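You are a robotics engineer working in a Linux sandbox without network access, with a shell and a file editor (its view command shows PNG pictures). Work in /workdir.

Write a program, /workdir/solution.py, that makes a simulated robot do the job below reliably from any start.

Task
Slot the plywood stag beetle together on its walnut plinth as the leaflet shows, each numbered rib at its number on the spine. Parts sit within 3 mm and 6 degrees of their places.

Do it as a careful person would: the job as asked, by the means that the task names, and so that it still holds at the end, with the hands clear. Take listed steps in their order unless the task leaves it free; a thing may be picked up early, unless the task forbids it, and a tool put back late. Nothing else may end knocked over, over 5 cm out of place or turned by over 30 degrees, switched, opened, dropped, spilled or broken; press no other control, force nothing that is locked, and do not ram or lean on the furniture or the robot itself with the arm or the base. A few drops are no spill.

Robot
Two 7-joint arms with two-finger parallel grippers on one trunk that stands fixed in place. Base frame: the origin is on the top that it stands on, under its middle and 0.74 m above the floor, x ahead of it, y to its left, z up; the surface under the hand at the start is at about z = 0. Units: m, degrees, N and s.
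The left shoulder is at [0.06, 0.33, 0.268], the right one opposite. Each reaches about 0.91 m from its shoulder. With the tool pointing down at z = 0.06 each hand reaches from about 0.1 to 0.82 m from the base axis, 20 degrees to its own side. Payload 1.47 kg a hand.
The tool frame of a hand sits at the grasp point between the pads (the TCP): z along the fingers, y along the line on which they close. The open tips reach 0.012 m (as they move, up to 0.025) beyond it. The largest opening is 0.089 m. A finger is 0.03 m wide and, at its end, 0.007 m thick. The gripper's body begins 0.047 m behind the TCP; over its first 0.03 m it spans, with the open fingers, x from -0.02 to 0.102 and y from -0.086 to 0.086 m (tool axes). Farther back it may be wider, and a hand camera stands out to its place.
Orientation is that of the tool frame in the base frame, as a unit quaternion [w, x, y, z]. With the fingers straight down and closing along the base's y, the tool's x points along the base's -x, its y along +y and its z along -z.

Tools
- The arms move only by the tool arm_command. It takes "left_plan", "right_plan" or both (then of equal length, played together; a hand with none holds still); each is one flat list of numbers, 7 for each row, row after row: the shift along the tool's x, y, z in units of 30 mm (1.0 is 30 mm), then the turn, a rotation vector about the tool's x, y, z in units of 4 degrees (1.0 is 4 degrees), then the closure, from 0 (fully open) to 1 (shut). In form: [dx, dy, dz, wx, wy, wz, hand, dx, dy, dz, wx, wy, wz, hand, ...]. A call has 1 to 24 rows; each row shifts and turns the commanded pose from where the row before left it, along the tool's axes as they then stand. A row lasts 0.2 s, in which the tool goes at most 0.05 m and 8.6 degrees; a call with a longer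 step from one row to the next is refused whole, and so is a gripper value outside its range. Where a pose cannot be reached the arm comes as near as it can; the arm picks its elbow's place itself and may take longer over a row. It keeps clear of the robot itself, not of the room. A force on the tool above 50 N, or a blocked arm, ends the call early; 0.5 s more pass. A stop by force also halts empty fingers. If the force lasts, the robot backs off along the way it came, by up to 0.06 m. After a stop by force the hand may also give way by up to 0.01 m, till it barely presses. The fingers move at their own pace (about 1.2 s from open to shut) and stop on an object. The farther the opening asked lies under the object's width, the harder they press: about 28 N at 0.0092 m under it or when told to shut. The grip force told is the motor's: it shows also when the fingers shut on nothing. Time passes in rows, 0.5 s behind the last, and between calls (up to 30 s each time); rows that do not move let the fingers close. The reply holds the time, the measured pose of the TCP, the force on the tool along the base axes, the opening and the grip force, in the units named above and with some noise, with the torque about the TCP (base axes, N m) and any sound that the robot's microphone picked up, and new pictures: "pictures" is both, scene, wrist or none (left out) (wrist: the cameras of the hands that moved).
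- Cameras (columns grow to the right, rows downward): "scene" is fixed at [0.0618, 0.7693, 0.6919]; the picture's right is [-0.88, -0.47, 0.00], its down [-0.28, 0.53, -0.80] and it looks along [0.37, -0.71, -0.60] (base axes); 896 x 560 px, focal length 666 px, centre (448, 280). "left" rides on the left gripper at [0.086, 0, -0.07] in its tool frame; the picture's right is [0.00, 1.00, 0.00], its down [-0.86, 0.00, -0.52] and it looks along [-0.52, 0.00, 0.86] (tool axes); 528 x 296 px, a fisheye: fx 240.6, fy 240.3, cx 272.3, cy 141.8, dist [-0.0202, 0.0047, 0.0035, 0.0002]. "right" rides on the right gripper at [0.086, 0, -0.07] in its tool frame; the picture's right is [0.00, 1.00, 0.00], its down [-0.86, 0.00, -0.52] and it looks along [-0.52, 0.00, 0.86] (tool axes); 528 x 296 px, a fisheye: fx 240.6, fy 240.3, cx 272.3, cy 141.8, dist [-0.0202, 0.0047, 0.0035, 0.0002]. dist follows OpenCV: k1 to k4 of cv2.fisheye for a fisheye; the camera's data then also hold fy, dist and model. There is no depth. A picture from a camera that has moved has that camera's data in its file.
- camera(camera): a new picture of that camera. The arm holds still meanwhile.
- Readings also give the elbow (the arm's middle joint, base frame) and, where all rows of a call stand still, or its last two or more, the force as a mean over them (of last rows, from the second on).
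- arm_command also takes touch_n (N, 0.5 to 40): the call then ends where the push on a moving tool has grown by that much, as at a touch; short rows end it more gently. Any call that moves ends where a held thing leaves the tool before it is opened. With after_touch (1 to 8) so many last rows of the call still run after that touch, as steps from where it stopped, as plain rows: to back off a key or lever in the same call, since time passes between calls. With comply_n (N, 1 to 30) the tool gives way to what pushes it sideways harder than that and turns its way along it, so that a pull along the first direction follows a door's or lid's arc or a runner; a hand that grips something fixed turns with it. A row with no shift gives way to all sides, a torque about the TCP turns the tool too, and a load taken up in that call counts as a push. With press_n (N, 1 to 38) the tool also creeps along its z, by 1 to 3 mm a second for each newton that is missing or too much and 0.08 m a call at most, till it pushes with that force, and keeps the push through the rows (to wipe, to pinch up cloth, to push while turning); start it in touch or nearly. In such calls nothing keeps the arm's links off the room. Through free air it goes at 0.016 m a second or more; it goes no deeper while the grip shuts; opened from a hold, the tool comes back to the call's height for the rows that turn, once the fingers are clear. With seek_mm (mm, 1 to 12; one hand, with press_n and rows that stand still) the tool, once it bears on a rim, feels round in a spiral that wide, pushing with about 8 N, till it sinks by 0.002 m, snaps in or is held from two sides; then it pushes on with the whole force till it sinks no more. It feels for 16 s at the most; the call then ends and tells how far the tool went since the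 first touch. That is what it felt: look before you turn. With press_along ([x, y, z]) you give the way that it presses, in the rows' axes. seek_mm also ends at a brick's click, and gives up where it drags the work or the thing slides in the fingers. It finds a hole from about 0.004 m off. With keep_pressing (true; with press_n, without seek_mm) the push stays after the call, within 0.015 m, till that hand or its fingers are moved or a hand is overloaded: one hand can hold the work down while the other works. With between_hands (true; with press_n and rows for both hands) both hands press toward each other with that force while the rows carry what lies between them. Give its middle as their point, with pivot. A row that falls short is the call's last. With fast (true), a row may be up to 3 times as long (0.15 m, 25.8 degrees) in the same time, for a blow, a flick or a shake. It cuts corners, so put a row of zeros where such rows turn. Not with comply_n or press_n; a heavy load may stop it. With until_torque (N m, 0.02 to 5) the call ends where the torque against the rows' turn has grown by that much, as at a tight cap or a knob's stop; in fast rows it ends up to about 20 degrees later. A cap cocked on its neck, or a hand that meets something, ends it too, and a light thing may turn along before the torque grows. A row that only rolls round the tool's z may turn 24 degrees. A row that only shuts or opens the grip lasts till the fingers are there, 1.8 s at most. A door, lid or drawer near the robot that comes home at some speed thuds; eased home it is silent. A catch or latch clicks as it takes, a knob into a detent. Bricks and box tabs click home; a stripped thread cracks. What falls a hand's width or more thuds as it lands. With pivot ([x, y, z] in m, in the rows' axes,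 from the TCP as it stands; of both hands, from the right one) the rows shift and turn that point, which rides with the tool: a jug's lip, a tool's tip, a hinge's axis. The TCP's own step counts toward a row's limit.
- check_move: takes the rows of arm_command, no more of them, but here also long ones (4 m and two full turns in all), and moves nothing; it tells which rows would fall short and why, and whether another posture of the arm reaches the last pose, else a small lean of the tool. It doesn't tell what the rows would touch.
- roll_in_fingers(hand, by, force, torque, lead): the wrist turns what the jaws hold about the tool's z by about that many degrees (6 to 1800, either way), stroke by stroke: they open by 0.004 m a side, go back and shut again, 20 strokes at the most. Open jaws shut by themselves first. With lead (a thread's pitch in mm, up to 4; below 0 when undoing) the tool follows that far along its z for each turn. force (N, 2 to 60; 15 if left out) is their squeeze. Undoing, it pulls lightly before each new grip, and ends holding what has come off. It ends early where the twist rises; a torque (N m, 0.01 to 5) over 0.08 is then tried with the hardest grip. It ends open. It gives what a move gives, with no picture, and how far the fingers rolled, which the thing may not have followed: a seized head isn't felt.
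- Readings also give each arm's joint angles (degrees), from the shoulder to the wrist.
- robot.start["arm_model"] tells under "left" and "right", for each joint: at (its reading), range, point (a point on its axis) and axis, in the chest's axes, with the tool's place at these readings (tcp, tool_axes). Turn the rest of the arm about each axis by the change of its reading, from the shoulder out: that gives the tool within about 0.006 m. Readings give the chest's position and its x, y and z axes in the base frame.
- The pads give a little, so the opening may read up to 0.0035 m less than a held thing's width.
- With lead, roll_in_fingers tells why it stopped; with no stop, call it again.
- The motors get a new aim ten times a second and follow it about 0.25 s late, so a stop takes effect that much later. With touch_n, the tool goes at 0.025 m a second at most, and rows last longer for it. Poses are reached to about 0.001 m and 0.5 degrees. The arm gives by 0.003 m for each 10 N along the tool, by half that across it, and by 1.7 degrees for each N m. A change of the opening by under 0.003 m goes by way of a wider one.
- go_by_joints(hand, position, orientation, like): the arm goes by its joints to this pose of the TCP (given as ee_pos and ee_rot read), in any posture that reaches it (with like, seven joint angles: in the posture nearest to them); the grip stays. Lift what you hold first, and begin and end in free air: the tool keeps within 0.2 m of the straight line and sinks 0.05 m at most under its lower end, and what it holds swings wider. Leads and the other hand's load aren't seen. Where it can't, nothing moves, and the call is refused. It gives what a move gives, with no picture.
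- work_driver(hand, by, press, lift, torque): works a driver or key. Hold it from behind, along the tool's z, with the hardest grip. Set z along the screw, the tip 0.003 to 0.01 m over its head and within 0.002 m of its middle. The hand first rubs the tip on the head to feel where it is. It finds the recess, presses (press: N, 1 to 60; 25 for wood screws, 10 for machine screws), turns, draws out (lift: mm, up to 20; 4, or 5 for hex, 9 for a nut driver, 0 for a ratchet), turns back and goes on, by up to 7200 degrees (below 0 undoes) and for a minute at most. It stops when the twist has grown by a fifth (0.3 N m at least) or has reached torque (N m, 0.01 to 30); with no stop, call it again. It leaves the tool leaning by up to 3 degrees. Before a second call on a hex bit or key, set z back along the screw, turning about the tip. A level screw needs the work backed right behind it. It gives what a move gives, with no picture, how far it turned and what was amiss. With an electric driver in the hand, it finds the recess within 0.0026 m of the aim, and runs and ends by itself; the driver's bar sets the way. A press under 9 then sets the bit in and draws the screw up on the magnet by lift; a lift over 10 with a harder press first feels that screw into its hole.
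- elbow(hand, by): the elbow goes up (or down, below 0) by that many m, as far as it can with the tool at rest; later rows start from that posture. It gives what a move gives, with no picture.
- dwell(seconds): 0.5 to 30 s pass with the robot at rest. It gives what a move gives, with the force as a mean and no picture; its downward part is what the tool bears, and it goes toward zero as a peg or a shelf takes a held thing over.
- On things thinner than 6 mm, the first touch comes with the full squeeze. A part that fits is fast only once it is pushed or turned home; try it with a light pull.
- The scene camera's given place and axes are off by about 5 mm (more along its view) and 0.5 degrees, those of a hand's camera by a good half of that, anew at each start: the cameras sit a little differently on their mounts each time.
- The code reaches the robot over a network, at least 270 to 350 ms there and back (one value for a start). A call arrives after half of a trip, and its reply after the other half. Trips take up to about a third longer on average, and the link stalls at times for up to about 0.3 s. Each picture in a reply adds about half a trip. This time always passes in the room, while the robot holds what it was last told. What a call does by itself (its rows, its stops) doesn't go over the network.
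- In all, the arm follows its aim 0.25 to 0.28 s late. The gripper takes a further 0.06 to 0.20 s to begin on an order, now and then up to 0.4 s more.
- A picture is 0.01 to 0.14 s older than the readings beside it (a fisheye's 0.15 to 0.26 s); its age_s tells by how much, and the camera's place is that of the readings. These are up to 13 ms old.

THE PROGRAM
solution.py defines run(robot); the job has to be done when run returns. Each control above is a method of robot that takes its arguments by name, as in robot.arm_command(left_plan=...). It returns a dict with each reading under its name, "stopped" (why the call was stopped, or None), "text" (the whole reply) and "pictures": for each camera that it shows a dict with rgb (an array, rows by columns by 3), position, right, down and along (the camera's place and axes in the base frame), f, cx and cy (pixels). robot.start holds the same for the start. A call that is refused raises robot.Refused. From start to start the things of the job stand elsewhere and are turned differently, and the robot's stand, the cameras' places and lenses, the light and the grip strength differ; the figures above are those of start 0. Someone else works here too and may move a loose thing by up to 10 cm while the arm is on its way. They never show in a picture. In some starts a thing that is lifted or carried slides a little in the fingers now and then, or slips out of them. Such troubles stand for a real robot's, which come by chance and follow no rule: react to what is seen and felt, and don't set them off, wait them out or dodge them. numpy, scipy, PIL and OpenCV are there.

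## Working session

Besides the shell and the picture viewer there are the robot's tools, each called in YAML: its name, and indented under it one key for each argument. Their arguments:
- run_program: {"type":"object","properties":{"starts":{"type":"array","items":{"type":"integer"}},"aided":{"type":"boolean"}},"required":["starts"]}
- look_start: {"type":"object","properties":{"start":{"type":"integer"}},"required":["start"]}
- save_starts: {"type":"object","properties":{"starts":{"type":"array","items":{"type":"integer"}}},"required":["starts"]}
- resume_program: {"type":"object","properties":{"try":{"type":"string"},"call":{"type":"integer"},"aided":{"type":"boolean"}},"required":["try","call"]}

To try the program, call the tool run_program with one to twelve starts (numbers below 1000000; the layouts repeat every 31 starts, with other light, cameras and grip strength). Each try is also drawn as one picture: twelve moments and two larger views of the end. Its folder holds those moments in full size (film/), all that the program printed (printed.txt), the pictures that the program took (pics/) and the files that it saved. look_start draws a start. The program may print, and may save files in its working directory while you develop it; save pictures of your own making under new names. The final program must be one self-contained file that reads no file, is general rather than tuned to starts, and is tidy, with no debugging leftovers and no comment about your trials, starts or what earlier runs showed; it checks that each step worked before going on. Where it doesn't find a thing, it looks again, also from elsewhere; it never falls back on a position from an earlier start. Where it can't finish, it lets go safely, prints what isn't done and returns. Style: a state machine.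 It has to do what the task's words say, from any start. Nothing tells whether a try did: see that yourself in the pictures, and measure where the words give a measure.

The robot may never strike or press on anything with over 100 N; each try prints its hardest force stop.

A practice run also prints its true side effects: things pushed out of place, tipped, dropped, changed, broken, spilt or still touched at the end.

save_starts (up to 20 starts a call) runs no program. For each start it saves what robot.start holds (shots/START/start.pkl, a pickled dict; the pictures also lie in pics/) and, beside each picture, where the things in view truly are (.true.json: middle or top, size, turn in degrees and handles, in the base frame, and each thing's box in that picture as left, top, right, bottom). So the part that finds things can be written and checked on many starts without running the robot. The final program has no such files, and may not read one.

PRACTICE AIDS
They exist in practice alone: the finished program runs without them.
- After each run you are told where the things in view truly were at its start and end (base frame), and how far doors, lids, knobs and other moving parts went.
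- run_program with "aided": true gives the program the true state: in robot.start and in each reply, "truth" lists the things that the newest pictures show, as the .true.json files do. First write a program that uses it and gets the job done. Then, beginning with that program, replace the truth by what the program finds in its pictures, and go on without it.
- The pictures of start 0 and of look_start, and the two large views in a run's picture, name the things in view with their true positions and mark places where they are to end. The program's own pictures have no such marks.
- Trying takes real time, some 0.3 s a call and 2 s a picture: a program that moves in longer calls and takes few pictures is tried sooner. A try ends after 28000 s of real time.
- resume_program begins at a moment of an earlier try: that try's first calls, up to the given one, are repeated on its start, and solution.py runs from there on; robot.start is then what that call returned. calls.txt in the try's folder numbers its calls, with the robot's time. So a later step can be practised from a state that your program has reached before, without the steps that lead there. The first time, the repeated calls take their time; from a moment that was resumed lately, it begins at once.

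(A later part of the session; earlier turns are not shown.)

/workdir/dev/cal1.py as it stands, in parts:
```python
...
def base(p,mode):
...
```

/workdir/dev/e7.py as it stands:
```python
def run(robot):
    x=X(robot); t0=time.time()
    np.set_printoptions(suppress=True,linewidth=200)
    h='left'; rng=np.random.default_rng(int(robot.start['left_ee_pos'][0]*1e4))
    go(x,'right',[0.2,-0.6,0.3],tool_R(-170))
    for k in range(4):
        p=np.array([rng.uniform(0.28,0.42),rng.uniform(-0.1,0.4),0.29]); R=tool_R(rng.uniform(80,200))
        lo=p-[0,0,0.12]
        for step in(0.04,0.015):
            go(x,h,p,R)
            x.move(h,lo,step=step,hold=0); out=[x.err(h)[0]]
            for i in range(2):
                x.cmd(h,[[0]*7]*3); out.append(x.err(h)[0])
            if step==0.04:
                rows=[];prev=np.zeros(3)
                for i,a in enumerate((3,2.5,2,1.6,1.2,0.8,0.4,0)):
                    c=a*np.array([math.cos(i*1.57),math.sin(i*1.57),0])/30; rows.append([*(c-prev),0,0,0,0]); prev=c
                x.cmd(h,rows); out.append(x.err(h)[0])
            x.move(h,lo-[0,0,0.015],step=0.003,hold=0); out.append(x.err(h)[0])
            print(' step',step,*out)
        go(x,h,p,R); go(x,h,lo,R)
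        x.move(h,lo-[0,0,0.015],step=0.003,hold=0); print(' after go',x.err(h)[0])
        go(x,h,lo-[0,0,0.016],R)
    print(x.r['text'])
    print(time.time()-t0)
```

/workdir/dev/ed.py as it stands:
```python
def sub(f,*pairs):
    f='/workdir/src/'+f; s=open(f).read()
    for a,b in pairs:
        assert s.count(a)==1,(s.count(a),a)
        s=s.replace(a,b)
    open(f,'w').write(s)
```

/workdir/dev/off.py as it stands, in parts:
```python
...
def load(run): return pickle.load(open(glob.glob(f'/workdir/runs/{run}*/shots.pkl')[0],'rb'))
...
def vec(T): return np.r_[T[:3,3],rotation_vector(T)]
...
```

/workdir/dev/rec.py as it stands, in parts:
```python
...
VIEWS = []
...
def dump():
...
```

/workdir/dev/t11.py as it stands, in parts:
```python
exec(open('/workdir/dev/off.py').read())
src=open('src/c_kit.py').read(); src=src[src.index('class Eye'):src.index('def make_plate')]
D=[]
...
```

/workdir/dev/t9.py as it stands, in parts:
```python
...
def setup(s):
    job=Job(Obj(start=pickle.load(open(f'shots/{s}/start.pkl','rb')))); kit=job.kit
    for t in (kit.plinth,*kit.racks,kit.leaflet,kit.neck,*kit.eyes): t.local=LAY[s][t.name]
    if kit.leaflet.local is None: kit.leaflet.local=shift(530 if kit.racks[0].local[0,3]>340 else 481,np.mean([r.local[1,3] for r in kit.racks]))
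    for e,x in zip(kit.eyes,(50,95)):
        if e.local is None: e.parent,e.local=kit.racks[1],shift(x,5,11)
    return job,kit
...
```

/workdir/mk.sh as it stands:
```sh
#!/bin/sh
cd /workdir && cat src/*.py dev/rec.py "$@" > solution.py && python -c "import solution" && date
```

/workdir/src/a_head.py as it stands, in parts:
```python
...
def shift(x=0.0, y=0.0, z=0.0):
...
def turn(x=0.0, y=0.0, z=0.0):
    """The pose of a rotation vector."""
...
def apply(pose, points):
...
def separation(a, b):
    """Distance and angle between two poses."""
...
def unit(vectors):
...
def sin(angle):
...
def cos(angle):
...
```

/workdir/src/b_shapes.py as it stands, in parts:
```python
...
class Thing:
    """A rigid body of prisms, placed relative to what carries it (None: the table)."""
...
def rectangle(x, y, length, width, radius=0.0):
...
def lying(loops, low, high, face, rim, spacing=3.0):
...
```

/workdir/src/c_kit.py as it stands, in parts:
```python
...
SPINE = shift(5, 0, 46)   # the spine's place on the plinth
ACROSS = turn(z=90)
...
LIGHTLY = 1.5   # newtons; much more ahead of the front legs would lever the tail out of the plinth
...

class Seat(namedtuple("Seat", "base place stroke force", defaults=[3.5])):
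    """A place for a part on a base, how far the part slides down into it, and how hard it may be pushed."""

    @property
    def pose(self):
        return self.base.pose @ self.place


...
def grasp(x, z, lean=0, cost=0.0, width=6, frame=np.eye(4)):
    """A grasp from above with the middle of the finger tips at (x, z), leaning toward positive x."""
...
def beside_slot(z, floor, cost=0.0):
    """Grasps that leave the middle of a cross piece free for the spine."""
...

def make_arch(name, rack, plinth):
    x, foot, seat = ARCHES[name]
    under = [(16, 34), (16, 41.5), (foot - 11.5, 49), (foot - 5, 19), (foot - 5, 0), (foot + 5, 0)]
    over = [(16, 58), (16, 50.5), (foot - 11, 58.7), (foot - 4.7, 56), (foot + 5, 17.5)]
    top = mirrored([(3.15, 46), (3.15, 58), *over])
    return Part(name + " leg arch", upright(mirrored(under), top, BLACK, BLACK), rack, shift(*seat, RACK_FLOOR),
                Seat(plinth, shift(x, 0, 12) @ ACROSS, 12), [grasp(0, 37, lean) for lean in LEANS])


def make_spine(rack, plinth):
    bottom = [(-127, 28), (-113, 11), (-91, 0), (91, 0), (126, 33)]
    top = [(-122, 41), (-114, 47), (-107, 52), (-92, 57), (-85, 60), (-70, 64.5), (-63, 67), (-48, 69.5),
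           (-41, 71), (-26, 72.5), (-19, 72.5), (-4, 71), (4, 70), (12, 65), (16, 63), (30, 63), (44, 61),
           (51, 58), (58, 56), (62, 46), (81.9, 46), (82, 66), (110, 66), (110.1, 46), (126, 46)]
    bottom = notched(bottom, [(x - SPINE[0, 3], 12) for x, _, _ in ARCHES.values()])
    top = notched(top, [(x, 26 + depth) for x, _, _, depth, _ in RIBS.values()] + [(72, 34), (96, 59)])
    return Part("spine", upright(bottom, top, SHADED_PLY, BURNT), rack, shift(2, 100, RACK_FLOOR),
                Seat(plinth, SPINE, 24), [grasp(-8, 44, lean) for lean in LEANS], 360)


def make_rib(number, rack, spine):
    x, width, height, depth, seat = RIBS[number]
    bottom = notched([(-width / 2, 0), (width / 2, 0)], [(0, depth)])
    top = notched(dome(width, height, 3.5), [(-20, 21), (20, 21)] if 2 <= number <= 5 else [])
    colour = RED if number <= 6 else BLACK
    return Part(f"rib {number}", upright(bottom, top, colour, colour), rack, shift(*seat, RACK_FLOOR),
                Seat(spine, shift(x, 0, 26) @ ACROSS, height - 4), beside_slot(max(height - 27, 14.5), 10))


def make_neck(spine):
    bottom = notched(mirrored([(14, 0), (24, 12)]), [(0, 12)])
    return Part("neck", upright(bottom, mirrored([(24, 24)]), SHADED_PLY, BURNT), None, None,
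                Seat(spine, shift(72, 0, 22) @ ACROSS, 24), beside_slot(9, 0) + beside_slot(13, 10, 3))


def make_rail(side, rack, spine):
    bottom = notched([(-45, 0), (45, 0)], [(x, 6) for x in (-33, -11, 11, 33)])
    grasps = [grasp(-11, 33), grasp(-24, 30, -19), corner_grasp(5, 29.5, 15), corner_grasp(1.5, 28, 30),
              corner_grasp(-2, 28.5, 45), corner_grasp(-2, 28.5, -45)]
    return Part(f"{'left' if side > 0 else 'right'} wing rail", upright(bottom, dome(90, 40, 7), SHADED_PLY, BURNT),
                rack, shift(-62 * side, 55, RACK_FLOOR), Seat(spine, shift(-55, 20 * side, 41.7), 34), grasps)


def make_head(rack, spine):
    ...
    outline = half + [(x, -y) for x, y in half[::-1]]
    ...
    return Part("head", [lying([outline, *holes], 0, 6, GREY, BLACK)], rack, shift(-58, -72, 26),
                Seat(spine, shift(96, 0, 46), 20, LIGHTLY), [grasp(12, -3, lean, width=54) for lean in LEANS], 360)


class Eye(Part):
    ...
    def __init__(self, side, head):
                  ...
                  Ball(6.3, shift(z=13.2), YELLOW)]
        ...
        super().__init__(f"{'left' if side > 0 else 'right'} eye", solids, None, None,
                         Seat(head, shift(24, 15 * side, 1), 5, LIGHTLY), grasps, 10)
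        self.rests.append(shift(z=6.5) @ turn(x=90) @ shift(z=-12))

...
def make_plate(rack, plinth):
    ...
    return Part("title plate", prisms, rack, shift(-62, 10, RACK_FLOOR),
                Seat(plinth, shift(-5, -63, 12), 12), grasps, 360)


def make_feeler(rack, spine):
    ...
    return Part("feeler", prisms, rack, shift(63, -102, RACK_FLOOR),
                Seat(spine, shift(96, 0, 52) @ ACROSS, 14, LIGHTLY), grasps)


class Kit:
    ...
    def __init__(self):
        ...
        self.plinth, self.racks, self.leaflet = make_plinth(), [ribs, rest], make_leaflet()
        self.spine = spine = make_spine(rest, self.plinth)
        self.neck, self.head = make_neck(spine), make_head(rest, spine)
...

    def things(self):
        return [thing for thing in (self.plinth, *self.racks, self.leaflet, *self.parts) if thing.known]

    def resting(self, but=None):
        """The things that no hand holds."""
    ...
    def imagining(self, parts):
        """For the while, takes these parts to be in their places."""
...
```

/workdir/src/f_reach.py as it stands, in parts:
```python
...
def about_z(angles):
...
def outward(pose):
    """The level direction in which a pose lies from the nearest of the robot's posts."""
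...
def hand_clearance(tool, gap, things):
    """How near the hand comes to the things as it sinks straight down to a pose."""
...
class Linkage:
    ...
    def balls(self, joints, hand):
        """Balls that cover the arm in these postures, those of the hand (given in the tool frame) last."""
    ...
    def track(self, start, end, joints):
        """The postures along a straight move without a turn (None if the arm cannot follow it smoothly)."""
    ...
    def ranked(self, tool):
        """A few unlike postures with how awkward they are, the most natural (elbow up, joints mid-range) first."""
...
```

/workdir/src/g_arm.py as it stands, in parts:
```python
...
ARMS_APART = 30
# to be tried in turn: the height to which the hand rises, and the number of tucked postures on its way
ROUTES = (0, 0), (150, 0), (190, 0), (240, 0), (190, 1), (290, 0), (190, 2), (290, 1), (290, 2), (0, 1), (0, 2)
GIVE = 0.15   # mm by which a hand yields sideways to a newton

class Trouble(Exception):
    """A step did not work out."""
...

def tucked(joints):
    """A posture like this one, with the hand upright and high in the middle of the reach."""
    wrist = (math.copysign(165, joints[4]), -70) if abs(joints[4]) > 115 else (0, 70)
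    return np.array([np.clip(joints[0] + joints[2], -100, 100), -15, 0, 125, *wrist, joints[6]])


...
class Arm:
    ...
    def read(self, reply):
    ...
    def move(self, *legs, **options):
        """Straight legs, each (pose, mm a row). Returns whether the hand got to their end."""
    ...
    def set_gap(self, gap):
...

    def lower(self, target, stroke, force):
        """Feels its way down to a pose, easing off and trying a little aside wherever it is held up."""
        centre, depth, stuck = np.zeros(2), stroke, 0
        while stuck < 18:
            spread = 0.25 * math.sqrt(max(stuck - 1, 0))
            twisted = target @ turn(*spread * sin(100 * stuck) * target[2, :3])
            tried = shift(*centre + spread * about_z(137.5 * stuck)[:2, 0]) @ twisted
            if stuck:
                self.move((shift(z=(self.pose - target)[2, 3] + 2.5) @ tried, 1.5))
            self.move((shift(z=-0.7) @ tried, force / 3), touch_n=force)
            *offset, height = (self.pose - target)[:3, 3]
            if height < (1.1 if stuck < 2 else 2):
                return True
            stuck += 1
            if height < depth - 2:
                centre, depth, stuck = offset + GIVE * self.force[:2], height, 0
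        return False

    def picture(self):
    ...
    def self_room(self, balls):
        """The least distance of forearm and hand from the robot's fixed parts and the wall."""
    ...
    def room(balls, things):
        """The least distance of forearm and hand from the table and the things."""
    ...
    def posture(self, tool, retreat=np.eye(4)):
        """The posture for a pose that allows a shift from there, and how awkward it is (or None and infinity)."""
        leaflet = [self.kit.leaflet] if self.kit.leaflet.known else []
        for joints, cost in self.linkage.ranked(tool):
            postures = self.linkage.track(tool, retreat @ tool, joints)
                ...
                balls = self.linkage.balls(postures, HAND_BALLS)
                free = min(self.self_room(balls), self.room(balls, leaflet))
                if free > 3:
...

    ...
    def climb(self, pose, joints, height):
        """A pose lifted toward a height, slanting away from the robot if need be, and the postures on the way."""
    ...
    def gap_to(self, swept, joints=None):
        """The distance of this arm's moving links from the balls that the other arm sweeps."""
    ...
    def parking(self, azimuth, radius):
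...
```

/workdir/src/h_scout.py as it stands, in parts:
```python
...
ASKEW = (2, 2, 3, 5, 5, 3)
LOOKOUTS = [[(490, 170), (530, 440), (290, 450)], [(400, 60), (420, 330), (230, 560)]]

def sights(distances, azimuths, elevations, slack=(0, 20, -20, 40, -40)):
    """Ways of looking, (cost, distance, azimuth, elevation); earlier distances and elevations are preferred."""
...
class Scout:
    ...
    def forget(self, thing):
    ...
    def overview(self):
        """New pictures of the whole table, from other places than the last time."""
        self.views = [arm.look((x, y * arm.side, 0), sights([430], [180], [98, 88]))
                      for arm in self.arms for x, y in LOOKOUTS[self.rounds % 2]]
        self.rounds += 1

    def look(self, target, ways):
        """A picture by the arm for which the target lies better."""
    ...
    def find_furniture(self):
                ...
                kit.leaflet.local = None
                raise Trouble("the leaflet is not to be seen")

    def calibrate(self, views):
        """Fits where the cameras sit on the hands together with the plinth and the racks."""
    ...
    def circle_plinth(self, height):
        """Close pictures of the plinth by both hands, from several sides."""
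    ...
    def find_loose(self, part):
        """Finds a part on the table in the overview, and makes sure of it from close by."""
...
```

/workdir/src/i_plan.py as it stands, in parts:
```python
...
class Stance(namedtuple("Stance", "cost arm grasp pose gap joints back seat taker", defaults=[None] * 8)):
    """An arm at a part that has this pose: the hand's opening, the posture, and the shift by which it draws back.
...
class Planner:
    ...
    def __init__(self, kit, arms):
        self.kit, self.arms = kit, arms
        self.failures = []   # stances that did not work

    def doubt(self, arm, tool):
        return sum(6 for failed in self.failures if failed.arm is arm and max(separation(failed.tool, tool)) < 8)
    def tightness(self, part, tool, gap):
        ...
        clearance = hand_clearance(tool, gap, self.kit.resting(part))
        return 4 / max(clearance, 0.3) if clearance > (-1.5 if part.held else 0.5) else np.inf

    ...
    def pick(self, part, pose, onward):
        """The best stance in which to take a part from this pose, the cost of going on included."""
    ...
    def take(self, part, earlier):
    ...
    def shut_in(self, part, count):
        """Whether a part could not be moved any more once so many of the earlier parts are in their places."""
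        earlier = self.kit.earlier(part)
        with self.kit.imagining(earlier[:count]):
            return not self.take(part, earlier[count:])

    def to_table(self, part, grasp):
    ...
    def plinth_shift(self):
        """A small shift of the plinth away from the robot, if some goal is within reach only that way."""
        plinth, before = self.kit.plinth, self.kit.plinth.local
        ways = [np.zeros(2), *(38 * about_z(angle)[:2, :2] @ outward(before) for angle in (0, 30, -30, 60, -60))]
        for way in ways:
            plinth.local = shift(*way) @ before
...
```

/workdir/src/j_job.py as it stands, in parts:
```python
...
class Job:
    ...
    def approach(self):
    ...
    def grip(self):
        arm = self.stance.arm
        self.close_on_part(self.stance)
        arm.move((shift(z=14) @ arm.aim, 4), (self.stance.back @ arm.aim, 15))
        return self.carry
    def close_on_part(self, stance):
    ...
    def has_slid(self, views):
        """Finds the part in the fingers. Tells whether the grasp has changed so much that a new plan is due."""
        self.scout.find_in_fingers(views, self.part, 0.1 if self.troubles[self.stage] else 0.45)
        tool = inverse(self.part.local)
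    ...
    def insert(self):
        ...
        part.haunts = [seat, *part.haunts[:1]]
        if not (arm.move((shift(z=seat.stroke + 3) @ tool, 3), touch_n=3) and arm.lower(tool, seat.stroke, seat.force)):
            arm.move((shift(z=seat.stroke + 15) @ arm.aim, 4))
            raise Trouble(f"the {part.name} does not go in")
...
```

View /workdir/pics/v.png

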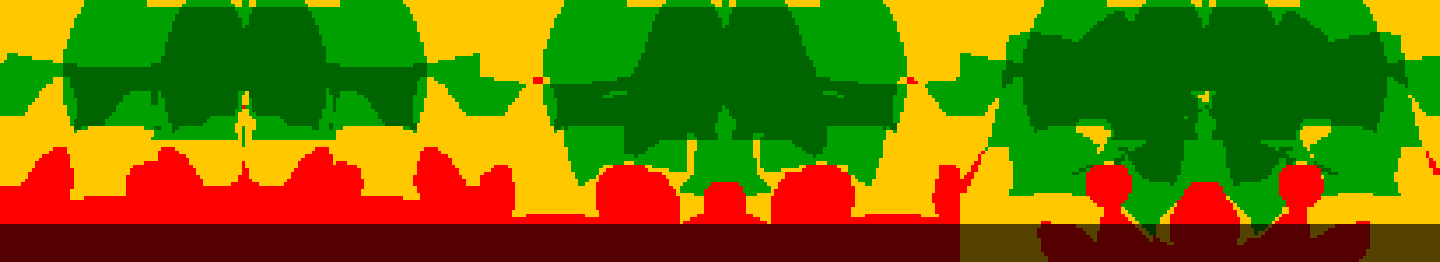

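```bash
cd /workdir && cp -r src /tmp/src_021 && cat > /tmp/e.py <<'E'
exec(open('/workdir/dev/ed.py').read())
sub('c_kit.py',
('''class Seat(namedtuple("Seat", "base place stroke force", defaults=[3.5])):
    """A place for a part on a base, how far the part slides down into it, and how hard it may be pushed."""
''','''class Seat(namedtuple("Seat", "base place stroke snug force", defaults=[0, 7])):
    """A place for a part on a base.

    The part slides down into it by a stroke, the last of which is snug, and may be pushed with this force.
    """
'''),
("shift(x, 0, 12) @ ACROSS, 12)","shift(x, 0, 12) @ ACROSS, 12, 8, 10)"),
("Seat(plinth, SPINE, 24)","Seat(plinth, SPINE, 24, 8, 10)"),
("Seat(spine, shift(x, 0, 26) @ ACROSS, height - 4), beside_slot(max(height - 27, 14.5), 10))",
 "Seat(spine, shift(x, 0, 26) @ ACROSS, height - 4, depth - 4, 7 if number > 1 else 3.5),\n                beside_slot(max(height - 27, 14.5), 10))"),
("shift(72, 0, 22) @ ACROSS, 24)","shift(72, 0, 22) @ ACROSS, 24, 8, 6)"),
("shift(-55, 20 * side, 41.7), 34)","shift(-55, 20 * side, 41.7), 34, 3)"),
("shift(96, 0, 46), 20, LIGHTLY)","shift(96, 0, 46), 20, 16.5, LIGHTLY)"),
("shift(24, 15 * side, 1), 5, LIGHTLY)","shift(24, 15 * side, 1), 5, 2.5, LIGHTLY)"),
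("shift(-5, -63, 12), 12)","shift(-5, -63, 12), 12, 8)"),
("ACROSS, 14, LIGHTLY)","ACROSS, 14, 3.5, LIGHTLY)"),
('''def make_arch(''','''def make_extinguisher():
    """The room that the fire extinguisher takes past the table's far right corner, from the table's middle."""
    return Thing("fire extinguisher", [lying([rectangle(665, -875, 200, 600)], 0, 480, UNKNOWN, UNKNOWN, 100)])


def make_arch('''),
('''        self.spine = spine = make_spine''','''        self.extinguisher = make_extinguisher()
        self.extinguisher.local = shift(y=250)   # as near as it can be, until the table has been seen
        self.spine = spine = make_spine'''),
('''    def things(self):
        return [thing for thing in (self.plinth, *self.racks, self.leaflet, *self.parts) if thing.known]
''','''    def scenery(self):
        return [thing for thing in (self.leaflet, self.extinguisher) if thing.known]

    def things(self):
        return self.scenery() + [thing for thing in (self.plinth, *self.racks, *self.parts) if thing.known]
'''))
sub('g_arm.py',
('''        leaflet = [self.kit.leaflet] if self.kit.leaflet.known else []
''',''),
("self.room(balls, leaflet))","self.room(balls, self.kit.scenery()))"),
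('''    def lower(self, target, stroke, force):
        """Feels its way down to a pose, easing off and trying a little aside wherever it is held up."""
        centre, depth, stuck = np.zeros(2), stroke, 0
        while stuck < 18:
            spread = 0.25 * math.sqrt(max(stuck - 1, 0))
            twisted = target @ turn(*spread * sin(100 * stuck) * target[2, :3])
            tried = shift(*centre + spread * about_z(137.5 * stuck)[:2, 0]) @ twisted
            if stuck:
                self.move((shift(z=(self.pose - target)[2, 3] + 2.5) @ tried, 1.5))
            self.move((shift(z=-0.7) @ tried, force / 3), touch_n=force)
            *offset, height = (self.pose - target)[:3, 3]
            if height < (1.1 if stuck < 2 else 2):
                return True
            stuck += 1
            if height < depth - 2:
                centre, depth, stuck = offset + GIVE * self.force[:2], height, 0
        return False
''','''    def lower(self, target, seat):
        """Feels its way down to a pose, trying harder and a little aside wherever the held part is held up.

        A part that has got into the snug end of its seat is never drawn back, for that would lift the model.
        Returns whether it has got that far.
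        """
        centre, depth, stuck = np.zeros(2), min(seat.stroke, (self.pose - target)[2, 3]), 0
        while stuck < 18:
            snug = depth < seat.snug
            spread = (0.12 if snug else 0.25) * math.sqrt(max(stuck - 1, 0))
            twisted = target @ turn(*spread * sin(100 * stuck) * target[2, :3])
            tried = shift(*centre + spread * about_z(137.5 * stuck)[:2, 0]) @ twisted
            if stuck:
                self.move((shift(z=(self.pose - target)[2, 3] if snug else depth + 2.5) @ tried, 1.5))
            self.move((shift(z=-0.7) @ tried, min(3.5, seat.force) / 3), touch_n=min(3.5 + stuck, seat.force))
            *offset, height = (self.pose - target)[:3, 3]
            if height < min(1.1 + 0.3 * stuck, 2.4):
                return True
            stuck += 1
            if height < depth - 1.5:
                centre, depth, stuck = offset + GIVE * self.force[:2], height, 0
        return depth < seat.snug
'''))
sub('h_scout.py',
("LOOKOUTS = [[(490, 170), (530, 440), (290, 450)], [(400, 60), (420, 330), (230, 560)]]",
 "# where the left hand looks for an overview, as x, y, azimuth, elevation; the right hand mirrors it\nLOOKOUTS = (230, 110, 140, 85), (490, 170, 180, 98), (530, 440, 180, 98), (300, 520, 180, 98), (130, 600, 250, 90)"),
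('''        self.views = [arm.look((x, y * arm.side, 0), sights([430], [180], [98, 88]))
                      for arm in self.arms for x, y in LOOKOUTS[self.rounds % 2]]
''','''        nearer, aside = 40 - 40 * cos(137 * self.rounds), 70 * sin(137 * self.rounds)
        self.views = [arm.look((x - nearer, y * arm.side + aside, 0),
                               sights([430], [azimuth * arm.side], [elevation, elevation - 10]))
                      for arm in self.arms for x, y, azimuth, elevation in LOOKOUTS]
'''),
('''                raise Trouble("the leaflet is not to be seen")
''','''                raise Trouble("the leaflet is not to be seen")
            kit.extinguisher.local = shift(y=kit.leaflet.pose[1, 3])
'''))
sub('i_plan.py',
('''        self.failures = []   # stances that did not work
''','''        self.failures = []   # stances that did not work
        self.margin = 0.5   # the least room that an empty hand needs
'''),
("(-1.5 if part.held else 0.5)","(-1.5 if part.held else self.margin)"),
('''        """Whether a part could not be moved any more once so many of the earlier parts are in their places."""
        earlier = self.kit.earlier(part)
        with self.kit.imagining(earlier[:count]):
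            return not self.take(part, earlier[count:])
''','''        """Whether a part could hardly be moved any more once so many of the earlier parts are in their places."""
        earlier = self.kit.earlier(part)
        with self.kit.imagining(earlier[:count]):
            stance = self.take(part, earlier[count:])
            return not stance or hand_clearance(stance.tool, stance.gap, earlier[:count]) < 1.5
'''),
('''        """A small shift of the plinth away from the robot, if some goal is within reach only that way."""''',
 '''        """A small shift of the plinth along itself, if some goal is within reach only that way."""'''),
('''        ways = [np.zeros(2), *(38 * about_z(angle)[:2, :2] @ outward(before) for angle in (0, 30, -30, 60, -60))]
''','''        ways = [distance * before[:2, 0] for distance in (0, 43, -43)]
'''))
sub('i_plan.py',('''        self.margin = 0.5   # the least room that an empty hand needs
''',''),("self.margin","0.5"))
sub('j_job.py',
('''        self.close_on_part(self.stance)
        arm.move((shift(z=14)''','''        goal = self.part.goal
        half_in = self.part.parent is goal.base and separation(self.part.local, goal.place)[0] < goal.snug + 3
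        self.close_on_part(self.stance)
        if half_in:
            self.stance = self.stance._replace(seat=goal)
            return self.insert
        arm.move((shift(z=14)'''),
("else 0.45)","else 0.35)"),
('''        if not (arm.move((shift(z=seat.stroke + 3) @ tool, 3), touch_n=3) and arm.lower(tool, seat.stroke, seat.force)):
''','''        over = shift(z=min(seat.stroke + 3, (arm.aim - tool)[2, 3])) @ tool
        if not (arm.move((over, 3), touch_n=3) and arm.lower(tool, seat)):
'''))
E
python /tmp/e.py && python dev/sim.py 7 20
```

```text
start 7
  stand title plate left rack of the ribs [63. 98.]
  hard title plate left 12 [  13.   -9.   26.  163. -171.  -26.   30.]
Trouble: the left arm finds no clear way
Trouble: the left arm finds no clear way
Trouble: the left arm finds no clear way
Trouble: the left arm finds no clear way
Trouble: the left arm finds no clear way
Trouble: the left arm finds no clear way
Trouble: the left arm finds no clear way
Trouble: the left arm finds no clear way
Trouble: the left arm finds no clear way
Trouble: the left arm finds no clear way
Not done: feeler
  sim 1007 s, 131 swings, cpu 48
start 20
  stand neck left rack of the ribs [ -63. -102.]
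The beetle is complete.
  sim 1005 s, 128 swings, cpu 43
```

```bash
cd /workdir && cat > /tmp/pre.py <<'E'
_rec=Job.recover
def rec(self,t):
    print(t); a=self.arms[0]; print(vec(self.kit.plinth.pose),vec(a.aim),a.joints,a.gap)
    th=self.kit.resting(); b=a.balls(a.joints); print('now',a.self_room(b),a.room(b,th))
    for h in (150,190,240,290):
        for sl in (0,.5,1):
            rise=h-a.aim[2,3]; top=shift(*sl*rise*outward(a.aim),rise)@a.aim; p=a.linkage.track(a.aim,top,a.joints)
            print(h,sl,None if p is None else (p[-1].round(),round(a.self_room(a.balls(p))),round(a.room(a.balls(p),th)),round(a.room(a.balls(p[-1]),th))))
    sys.exit()
Job.recover=rec
E
PRE="exec(open('/tmp/pre.py').read())" python dev/sim.py 7
```

```text
start 7
  stand title plate left rack of the ribs [63. 98.]
  hard title plate left 12 [  13.   -9.   26.  163. -171.  -26.   30.]
the left arm finds no clear way
[244. 221.   0.   0.   0. -90.] [ 170.    226.     92.03    0.   -180.     -0.  ] [  13.94  -20.69   22.25  161.32 -167.62  -38.6    25.15] 20.000000000000004
now 26.475035148360774 -3.974015575448554
150 0 (array([  15.,  -30.,   19.,  157., -168.,  -52.,   24.]), 18, -4, 10)
150 0.5 (array([  13.,  -23.,   22.,  152., -169.,  -50.,   27.]), 26, -6, 2)
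150 1 (array([  12.,  -17.,   26.,  146., -170.,  -49.,   30.]), 26, -17, 4)
190 0 (array([  15.,  -34.,   18.,  152., -169.,  -60.,   24.]), 12, -4, 43)
190 0.5 (array([  13.,  -23.,   23.,  144., -170.,  -57.,   28.]), 26, -4, 40)
190 1 (array([   1.,  -14.,   36.,  135., -170.,  -56.,   31.]), 26, -17, 45)
240 0 (array([  15.,  -36.,   16.,  146., -170.,  -70.,   24.]), 12, -4, 91)
240 0.5 (array([  11.,  -21.,   24.,  134., -171.,  -66.,   30.]), 26, -4, 92)
240 1 (array([ -27.,  -10.,   63.,  120., -171.,  -65.,   32.]), 26, -15, 99)
290 0 (array([  14.,  -37.,   15.,  138., -171.,  -78.,   24.]), 12, -4, 140)
290 0.5 (array([   3.,  -18.,   31.,  122., -171.,  -74.,   30.]), 26, -4, 145)
290 1 (array([ -69.,  -15.,  100.,  102., -165.,  -76.,   27.]), 26, -18, 157)
```

```bash
cd /workdir && sed -i 's/^    for e,x in zip(kit.eyes,(50,95)):/    kit.extinguisher.local=shift(y=kit.leaflet.local[1,3])\n&/' dev/t9.py && cat > /tmp/pre.py <<'E'
def rec(self,t):
    a=self.arms[0]; st=self.stance; target=st.back@st.tool; joints=a.linkage.track(st.tool,target,st.joints)[-1]; print(a.joints,joints,vec(a.other.pose))
    for height, detours in ROUTES:
            (start, up), (end, down) = a.climb(a.aim, a.joints, height), a.climb(target, joints, height)
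            between = ([], [(up[-1] + down[-1]) / 2], [up[-1], down[-1]])[detours]
            postures = [up[-1], *map(tucked, between), down[-1]]
            swings, stops = zip(*map(a.swing, postures, postures[1:]))
            print(height,detours,[(round(a.room(s,self.kit.resting())),round(a.self_room(s)),round((s[:,5:,0]+s[:,5:,3]).max())) for s in swings])
    sys.exit()
Job.recover=rec
E
PRE="exec(open('/tmp/pre.py').read())" python dev/sim.py 7
```

```text
start 7
  stand title plate left rack of the ribs [63. 98.]
  hard title plate left 12 [  13.   -9.   26.  163. -171.  -26.   30.]
[  13.94  -20.69   22.25  161.32 -167.62  -38.6    25.15] [ -55.26  -23.28   -1.27  161.93   -0.76   41.35 -145.85] [ 336.65  184.29  173.81 -161.82   21.3    62.12]
0 0 [(-29, 26, 485)]
150 0 [(0, 18, 518)]
190 0 [(36, 12, 536)]
240 0 [(85, 25, 551)]
190 1 [(40, 12, 611), (124, 117, 533)]
290 0 [(133, 46, 560)]
190 2 [(43, 12, 402), (124, 36, 654), (124, 117, 339)]
290 1 [(99, 46, 624), (125, 151, 533)]
290 2 [(133, 46, 412), (122, 38, 652), (223, 151, 341)]
0 1 [(-21, 26, 596), (39, 81, 534)]
0 2 [(-4, 26, 390), (127, 35, 655), (39, 81, 338)]
```

```bash
cd /workdir && cat > /tmp/pre.py <<'E'
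def rec(self,t):
  for a in self.arms:
    print(a.name,a.joints,a.other.gap_to(a.balls(a.joints)))
    for az,r in ((45,280),(100,400)):
      target=a.parking(az,r); joints=next(a.linkage.ranked(target))[0]; o=[]
      for height, detours in ROUTES:
            (start, up), (end, down) = a.climb(a.aim, a.joints, height), a.climb(target, joints, height)
            between = ([], [(up[-1] + down[-1]) / 2], [up[-1], down[-1]])[detours]
            postures = [up[-1], *map(tucked, between), down[-1]]
            swings, stops = zip(*map(a.swing, postures, postures[1:])); s=np.vstack(swings)
            o.append((round(a.room(s,self.kit.resting())),round(a.self_room(s)),round(a.other.gap_to(np.vstack([a.balls(up),s])))))
      print(o)
  sys.exit()
Job.recover=rec
E
PRE="exec(open('/tmp/pre.py').read())" python dev/sim.py 7
```

```text
start 7
  stand title plate left rack of the ribs [63. 98.]
  hard title plate left 12 [  13.   -9.   26.  163. -171.  -26.   30.]
left [  13.94  -20.69   22.25  161.32 -167.62  -38.6    25.15] 54.09367852352642
[(-21, 26, -78), (3, 18, -67), (39, 12, -52), (87, 25, -52), (40, 12, -91), (134, 46, -47), (43, 12, -78), (90, 46, -62), (126, 35, -80), (-22, 26, -79), (-4, 26, -82)]
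[(-23, 26, -62), (1, 18, -71), (39, 12, -68), (87, 25, -42), (40, 12, -68), (134, 46, -15), (43, 12, -62), (135, 46, -75), (108, 46, -65), (-21, 26, -89), (-4, 26, -72)]
right [46.72 40.04  0.93 74.46 35.85 88.35 54.  ] 54.09367852352642
[(-26, 60, 54), (-26, 60, 54), (-25, 61, 47), (-21, 65, 35), (-6, 82, 47), (-20, 66, 18), (1, 126, 37), (-5, 82, 18), (5, 130, 18), (-5, 81, 54), (1, 126, 39)]
[(-102, -6, 54), (-102, -6, 54), (-101, -5, 47), (-98, -3, 35), (-50, 48, 47), (-98, -3, 18), (9, 134, 37), (-50, 47, 18), (15, 140, 18), (-51, 48, 54), (9, 133, 39)]
```

```bash
cd /workdir && cat > /tmp/e.py <<'E'
exec(open('/workdir/dev/ed.py').read())
sub('g_arm.py',
('''# to be tried in turn: the height to which the hand rises, and the number of tucked postures on its way
ROUTES = (0, 0), (150, 0), (190, 0), (240, 0), (190, 1), (290, 0), (190, 2), (290, 1), (290, 2), (0, 1), (0, 2)
''','''# to be tried in turn: the height to which the hand rises, the number of tucked postures on its way, their tightness
ROUTES = ([(height, 0, 0) for height in (0, 150, 190, 240, 290)]
          + [(height, count, tight) for height in (190, 290, 0) for count in (1, 2) for tight in (0, 1)])
'''),
('''def tucked(joints):
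    """A posture like this one, with the hand upright and high in the middle of the reach."""
    wrist = (math.copysign(165, joints[4]), -70) if abs(joints[4]) > 115 else (0, 70)
    return np.array([np.clip(joints[0] + joints[2], -100, 100), -15, 0, 125, *wrist, joints[6]])
''','''def tucked(joints, tight):
    """A posture like this one, with the hand upright and high, in the middle of the reach or nearer."""
    shoulder, elbow, bend = (-40, 135, 85) if tight else (-15, 125, 70)
    wrist = (math.copysign(165, joints[4]), -bend) if abs(joints[4]) > 115 else (0, bend)
    return np.array([np.clip(joints[0] + joints[2], -100, 100), shoulder, 0, elbow, *wrist, joints[6]])
'''),
("for height, detours in ROUTES","for height, detours, tight in ROUTES"),
("*map(tucked, between)","*(tucked(posture, tight) for posture in between)"))
E
python /tmp/e.py && python dev/sim.py 7; cat dev/b1.py | head -20; python -c "
import json;d=json.load(open('shots/0/pics/000_left.true.json'));print(d if isinstance(d,dict) else d[:2])" | cut -c1-700
```

```text
start 7
  stand title plate left rack of the ribs [63. 98.]
  hard title plate left 12 [  13.   -9.   26.  163. -171.  -26.   30.]
The beetle is complete.
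  sim 998 s, 129 swings, cpu 44
"""held-part benchmark against truth"""
exec(open('/workdir/dev/off.py').read())
import os
def cases(run,starts):
    out=[]
    for s in starts:
        V,cams=views_of(run,s,True); k=0
        while k<len(V):
            if V[k].tag.startswith('align'):
                name=V[k].tag[6:]; own=V[k].rec['state'][name][0]==V[k].arm.name; n=1 if own else 2
                first=not V[k-1].tag.startswith('align')
                if first: local=V[k].rec['state'][name][1]
                out.append((s,k,name,V[k:k+n],local,first,V[min(k+n,len(V)-1)])); k+=n
            else: k+=1
    return out
def prep(c):
    s,k,name,vs,local,first,nxt=c
    N=restore(KIT,vs[-1]); p=N[name]; p.local=local
    for t in (KIT.plinth,*KIT.racks,KIT.spine):
        if t is not p: t.local=nxt.rec['state'][t.name][1]
{'time_s': 0.0, 'things': [{'name': 'walnut plinth', 'centre': [0.31, -0.072, 0.012], 'size': [0.228, 0.154, 0.024], 'yaw': -91.0, 'tilt': 0, 'foot_top_z': [0.0, 0.024], 'box': [88, -19, 231, 87]}, {'name': 'wide leg arch', 'centre': [0.461, 0.227, 0.036], 'size': [0.114, 0.006, 0.059], 'yaw': -93.0, 'tilt': 0, 'foot_top_z': [0.006, 0.065], 'box': [298, 109, 362, 128]}, {'name': 'medium leg arch', 'centre': [0.471, 0.353, 0.035], 'size': [0.102, 0.006, 0.059], 'yaw': -93.0, 'tilt': 0, 'foot_top_z': [0.006, 0.065], 'box': [365, 116, 417, 134]}, {'name': 'narrow leg arch', 'centre': [0.421, 0.229, 0.035], 'size': [0.09, 0.006, 0.059], 'yaw': -93.0, 'tilt': 0, 'foot_top_z': [0.006, 0.065], 'box
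```

```bash
cd /workdir && cat > dev/e40.py <<'E'

# dev: drops parts on purpose and takes pictures of them
def run(robot):
    job=Job(robot); kit=job.kit; rng=np.random.default_rng(int(1e4*abs(robot.start['left_ee_pos'][0]+robot.start['right_ee_pos'][1])))
    cases=[]
    try:
        sc=job.scout; sc.overview(); sc.find_furniture(); sc.calibrate(sc.views+sc.circle_plinth(12)); sc.calibrated=True
        for p in (*kit.eyes,kit.neck):
            with suppress(Trouble): sc.find_loose(p)
        P={p.name:p for p in kit.parts}
        names=[rng.choice(['left wing rail','right wing rail']),rng.choice(['wide','medium','narrow'])+' leg arch','rib %d'%rng.integers(1,7),
               rng.choice(['feeler','rib 7','rib 8','feeler']),'head',rng.choice(['title plate','spine','title plate']),'neck']
        rng.shuffle(names)
        for n in names:
          try:
            p=P[n]
            if not p.known: continue
            job.part=p; st=job.stance=job.planner.pick(p,p.pose,lambda *a:Stance(0))
            if not st: continue
            job.approach(); job.close_on_part(st); a=st.arm
            h=rng.choice([35,60,60,90,130]); far=0 if h<60 else rng.choice([0,15,40,120,200] if h>60 else [0,15,30])
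            way=unit((kit.plinth.pose-a.aim)[:2,3])*far
            a.move((shift(z=14)@a.aim,4),(shift(z=h)@a.aim,15),(shift(*way,h)@a.aim@turn(z=far and rng.uniform(-25,25)),20))
            last=p.pose; sc.forget(p); a.set_gap(st.grasp.width+5); a.move((shift(z=50)@a.aim,10))
            k=len(VIEWS); sc.overview()
            key={'ra':'wing rail','ri':'rib','he':'head','ti':'plate','sp':'spine','ne':'neck','fe':'feeler'}.get('ra' if 'rail' in n else n[:2],n)
            T=[t for v in VIEWS[k:] for t in (v['truth']['things'] if isinstance(v['truth'],dict) else v['truth'] or []) if key in t['name']
               and all(np.linalg.norm(1000*np.array(t['centre'])-o.centre)>6 for o in kit.parts if o.known)
               and all(c['truth'] is None or np.linalg.norm(np.subtract(t['centre'],c['truth']['centre']))>.003 for c in cases)]
            t=T[0] if T else None; c=1000*np.array(t['centre']) if t else apply(last,p.middle)*(1,1,0)+(0,0,20)
            cases.append(dict(name=n,first=k,last=last,truth=t,hand=a.name)); print(n,h,far,apply(last,p.middle).round(),t and (t['centre'],t['yaw'],t['tilt']))
            az=rng.uniform(0,360); c=c+rng.normal(0,8,3)*(1,1,0)
            for d in (0,120,240):
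                with suppress(NoWay): sc.look(c,sights((220,280,340),[az+d],(58,70,82)))
            cases[-1]['end']=len(VIEWS)
          except Trouble as e: print('trouble',n,e)
    finally:
        dump(); pickle.dump(cases,open('cases.pkl','wb'))
E
./mk.sh dev/e40.py
```

```text
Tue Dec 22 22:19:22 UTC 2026
```

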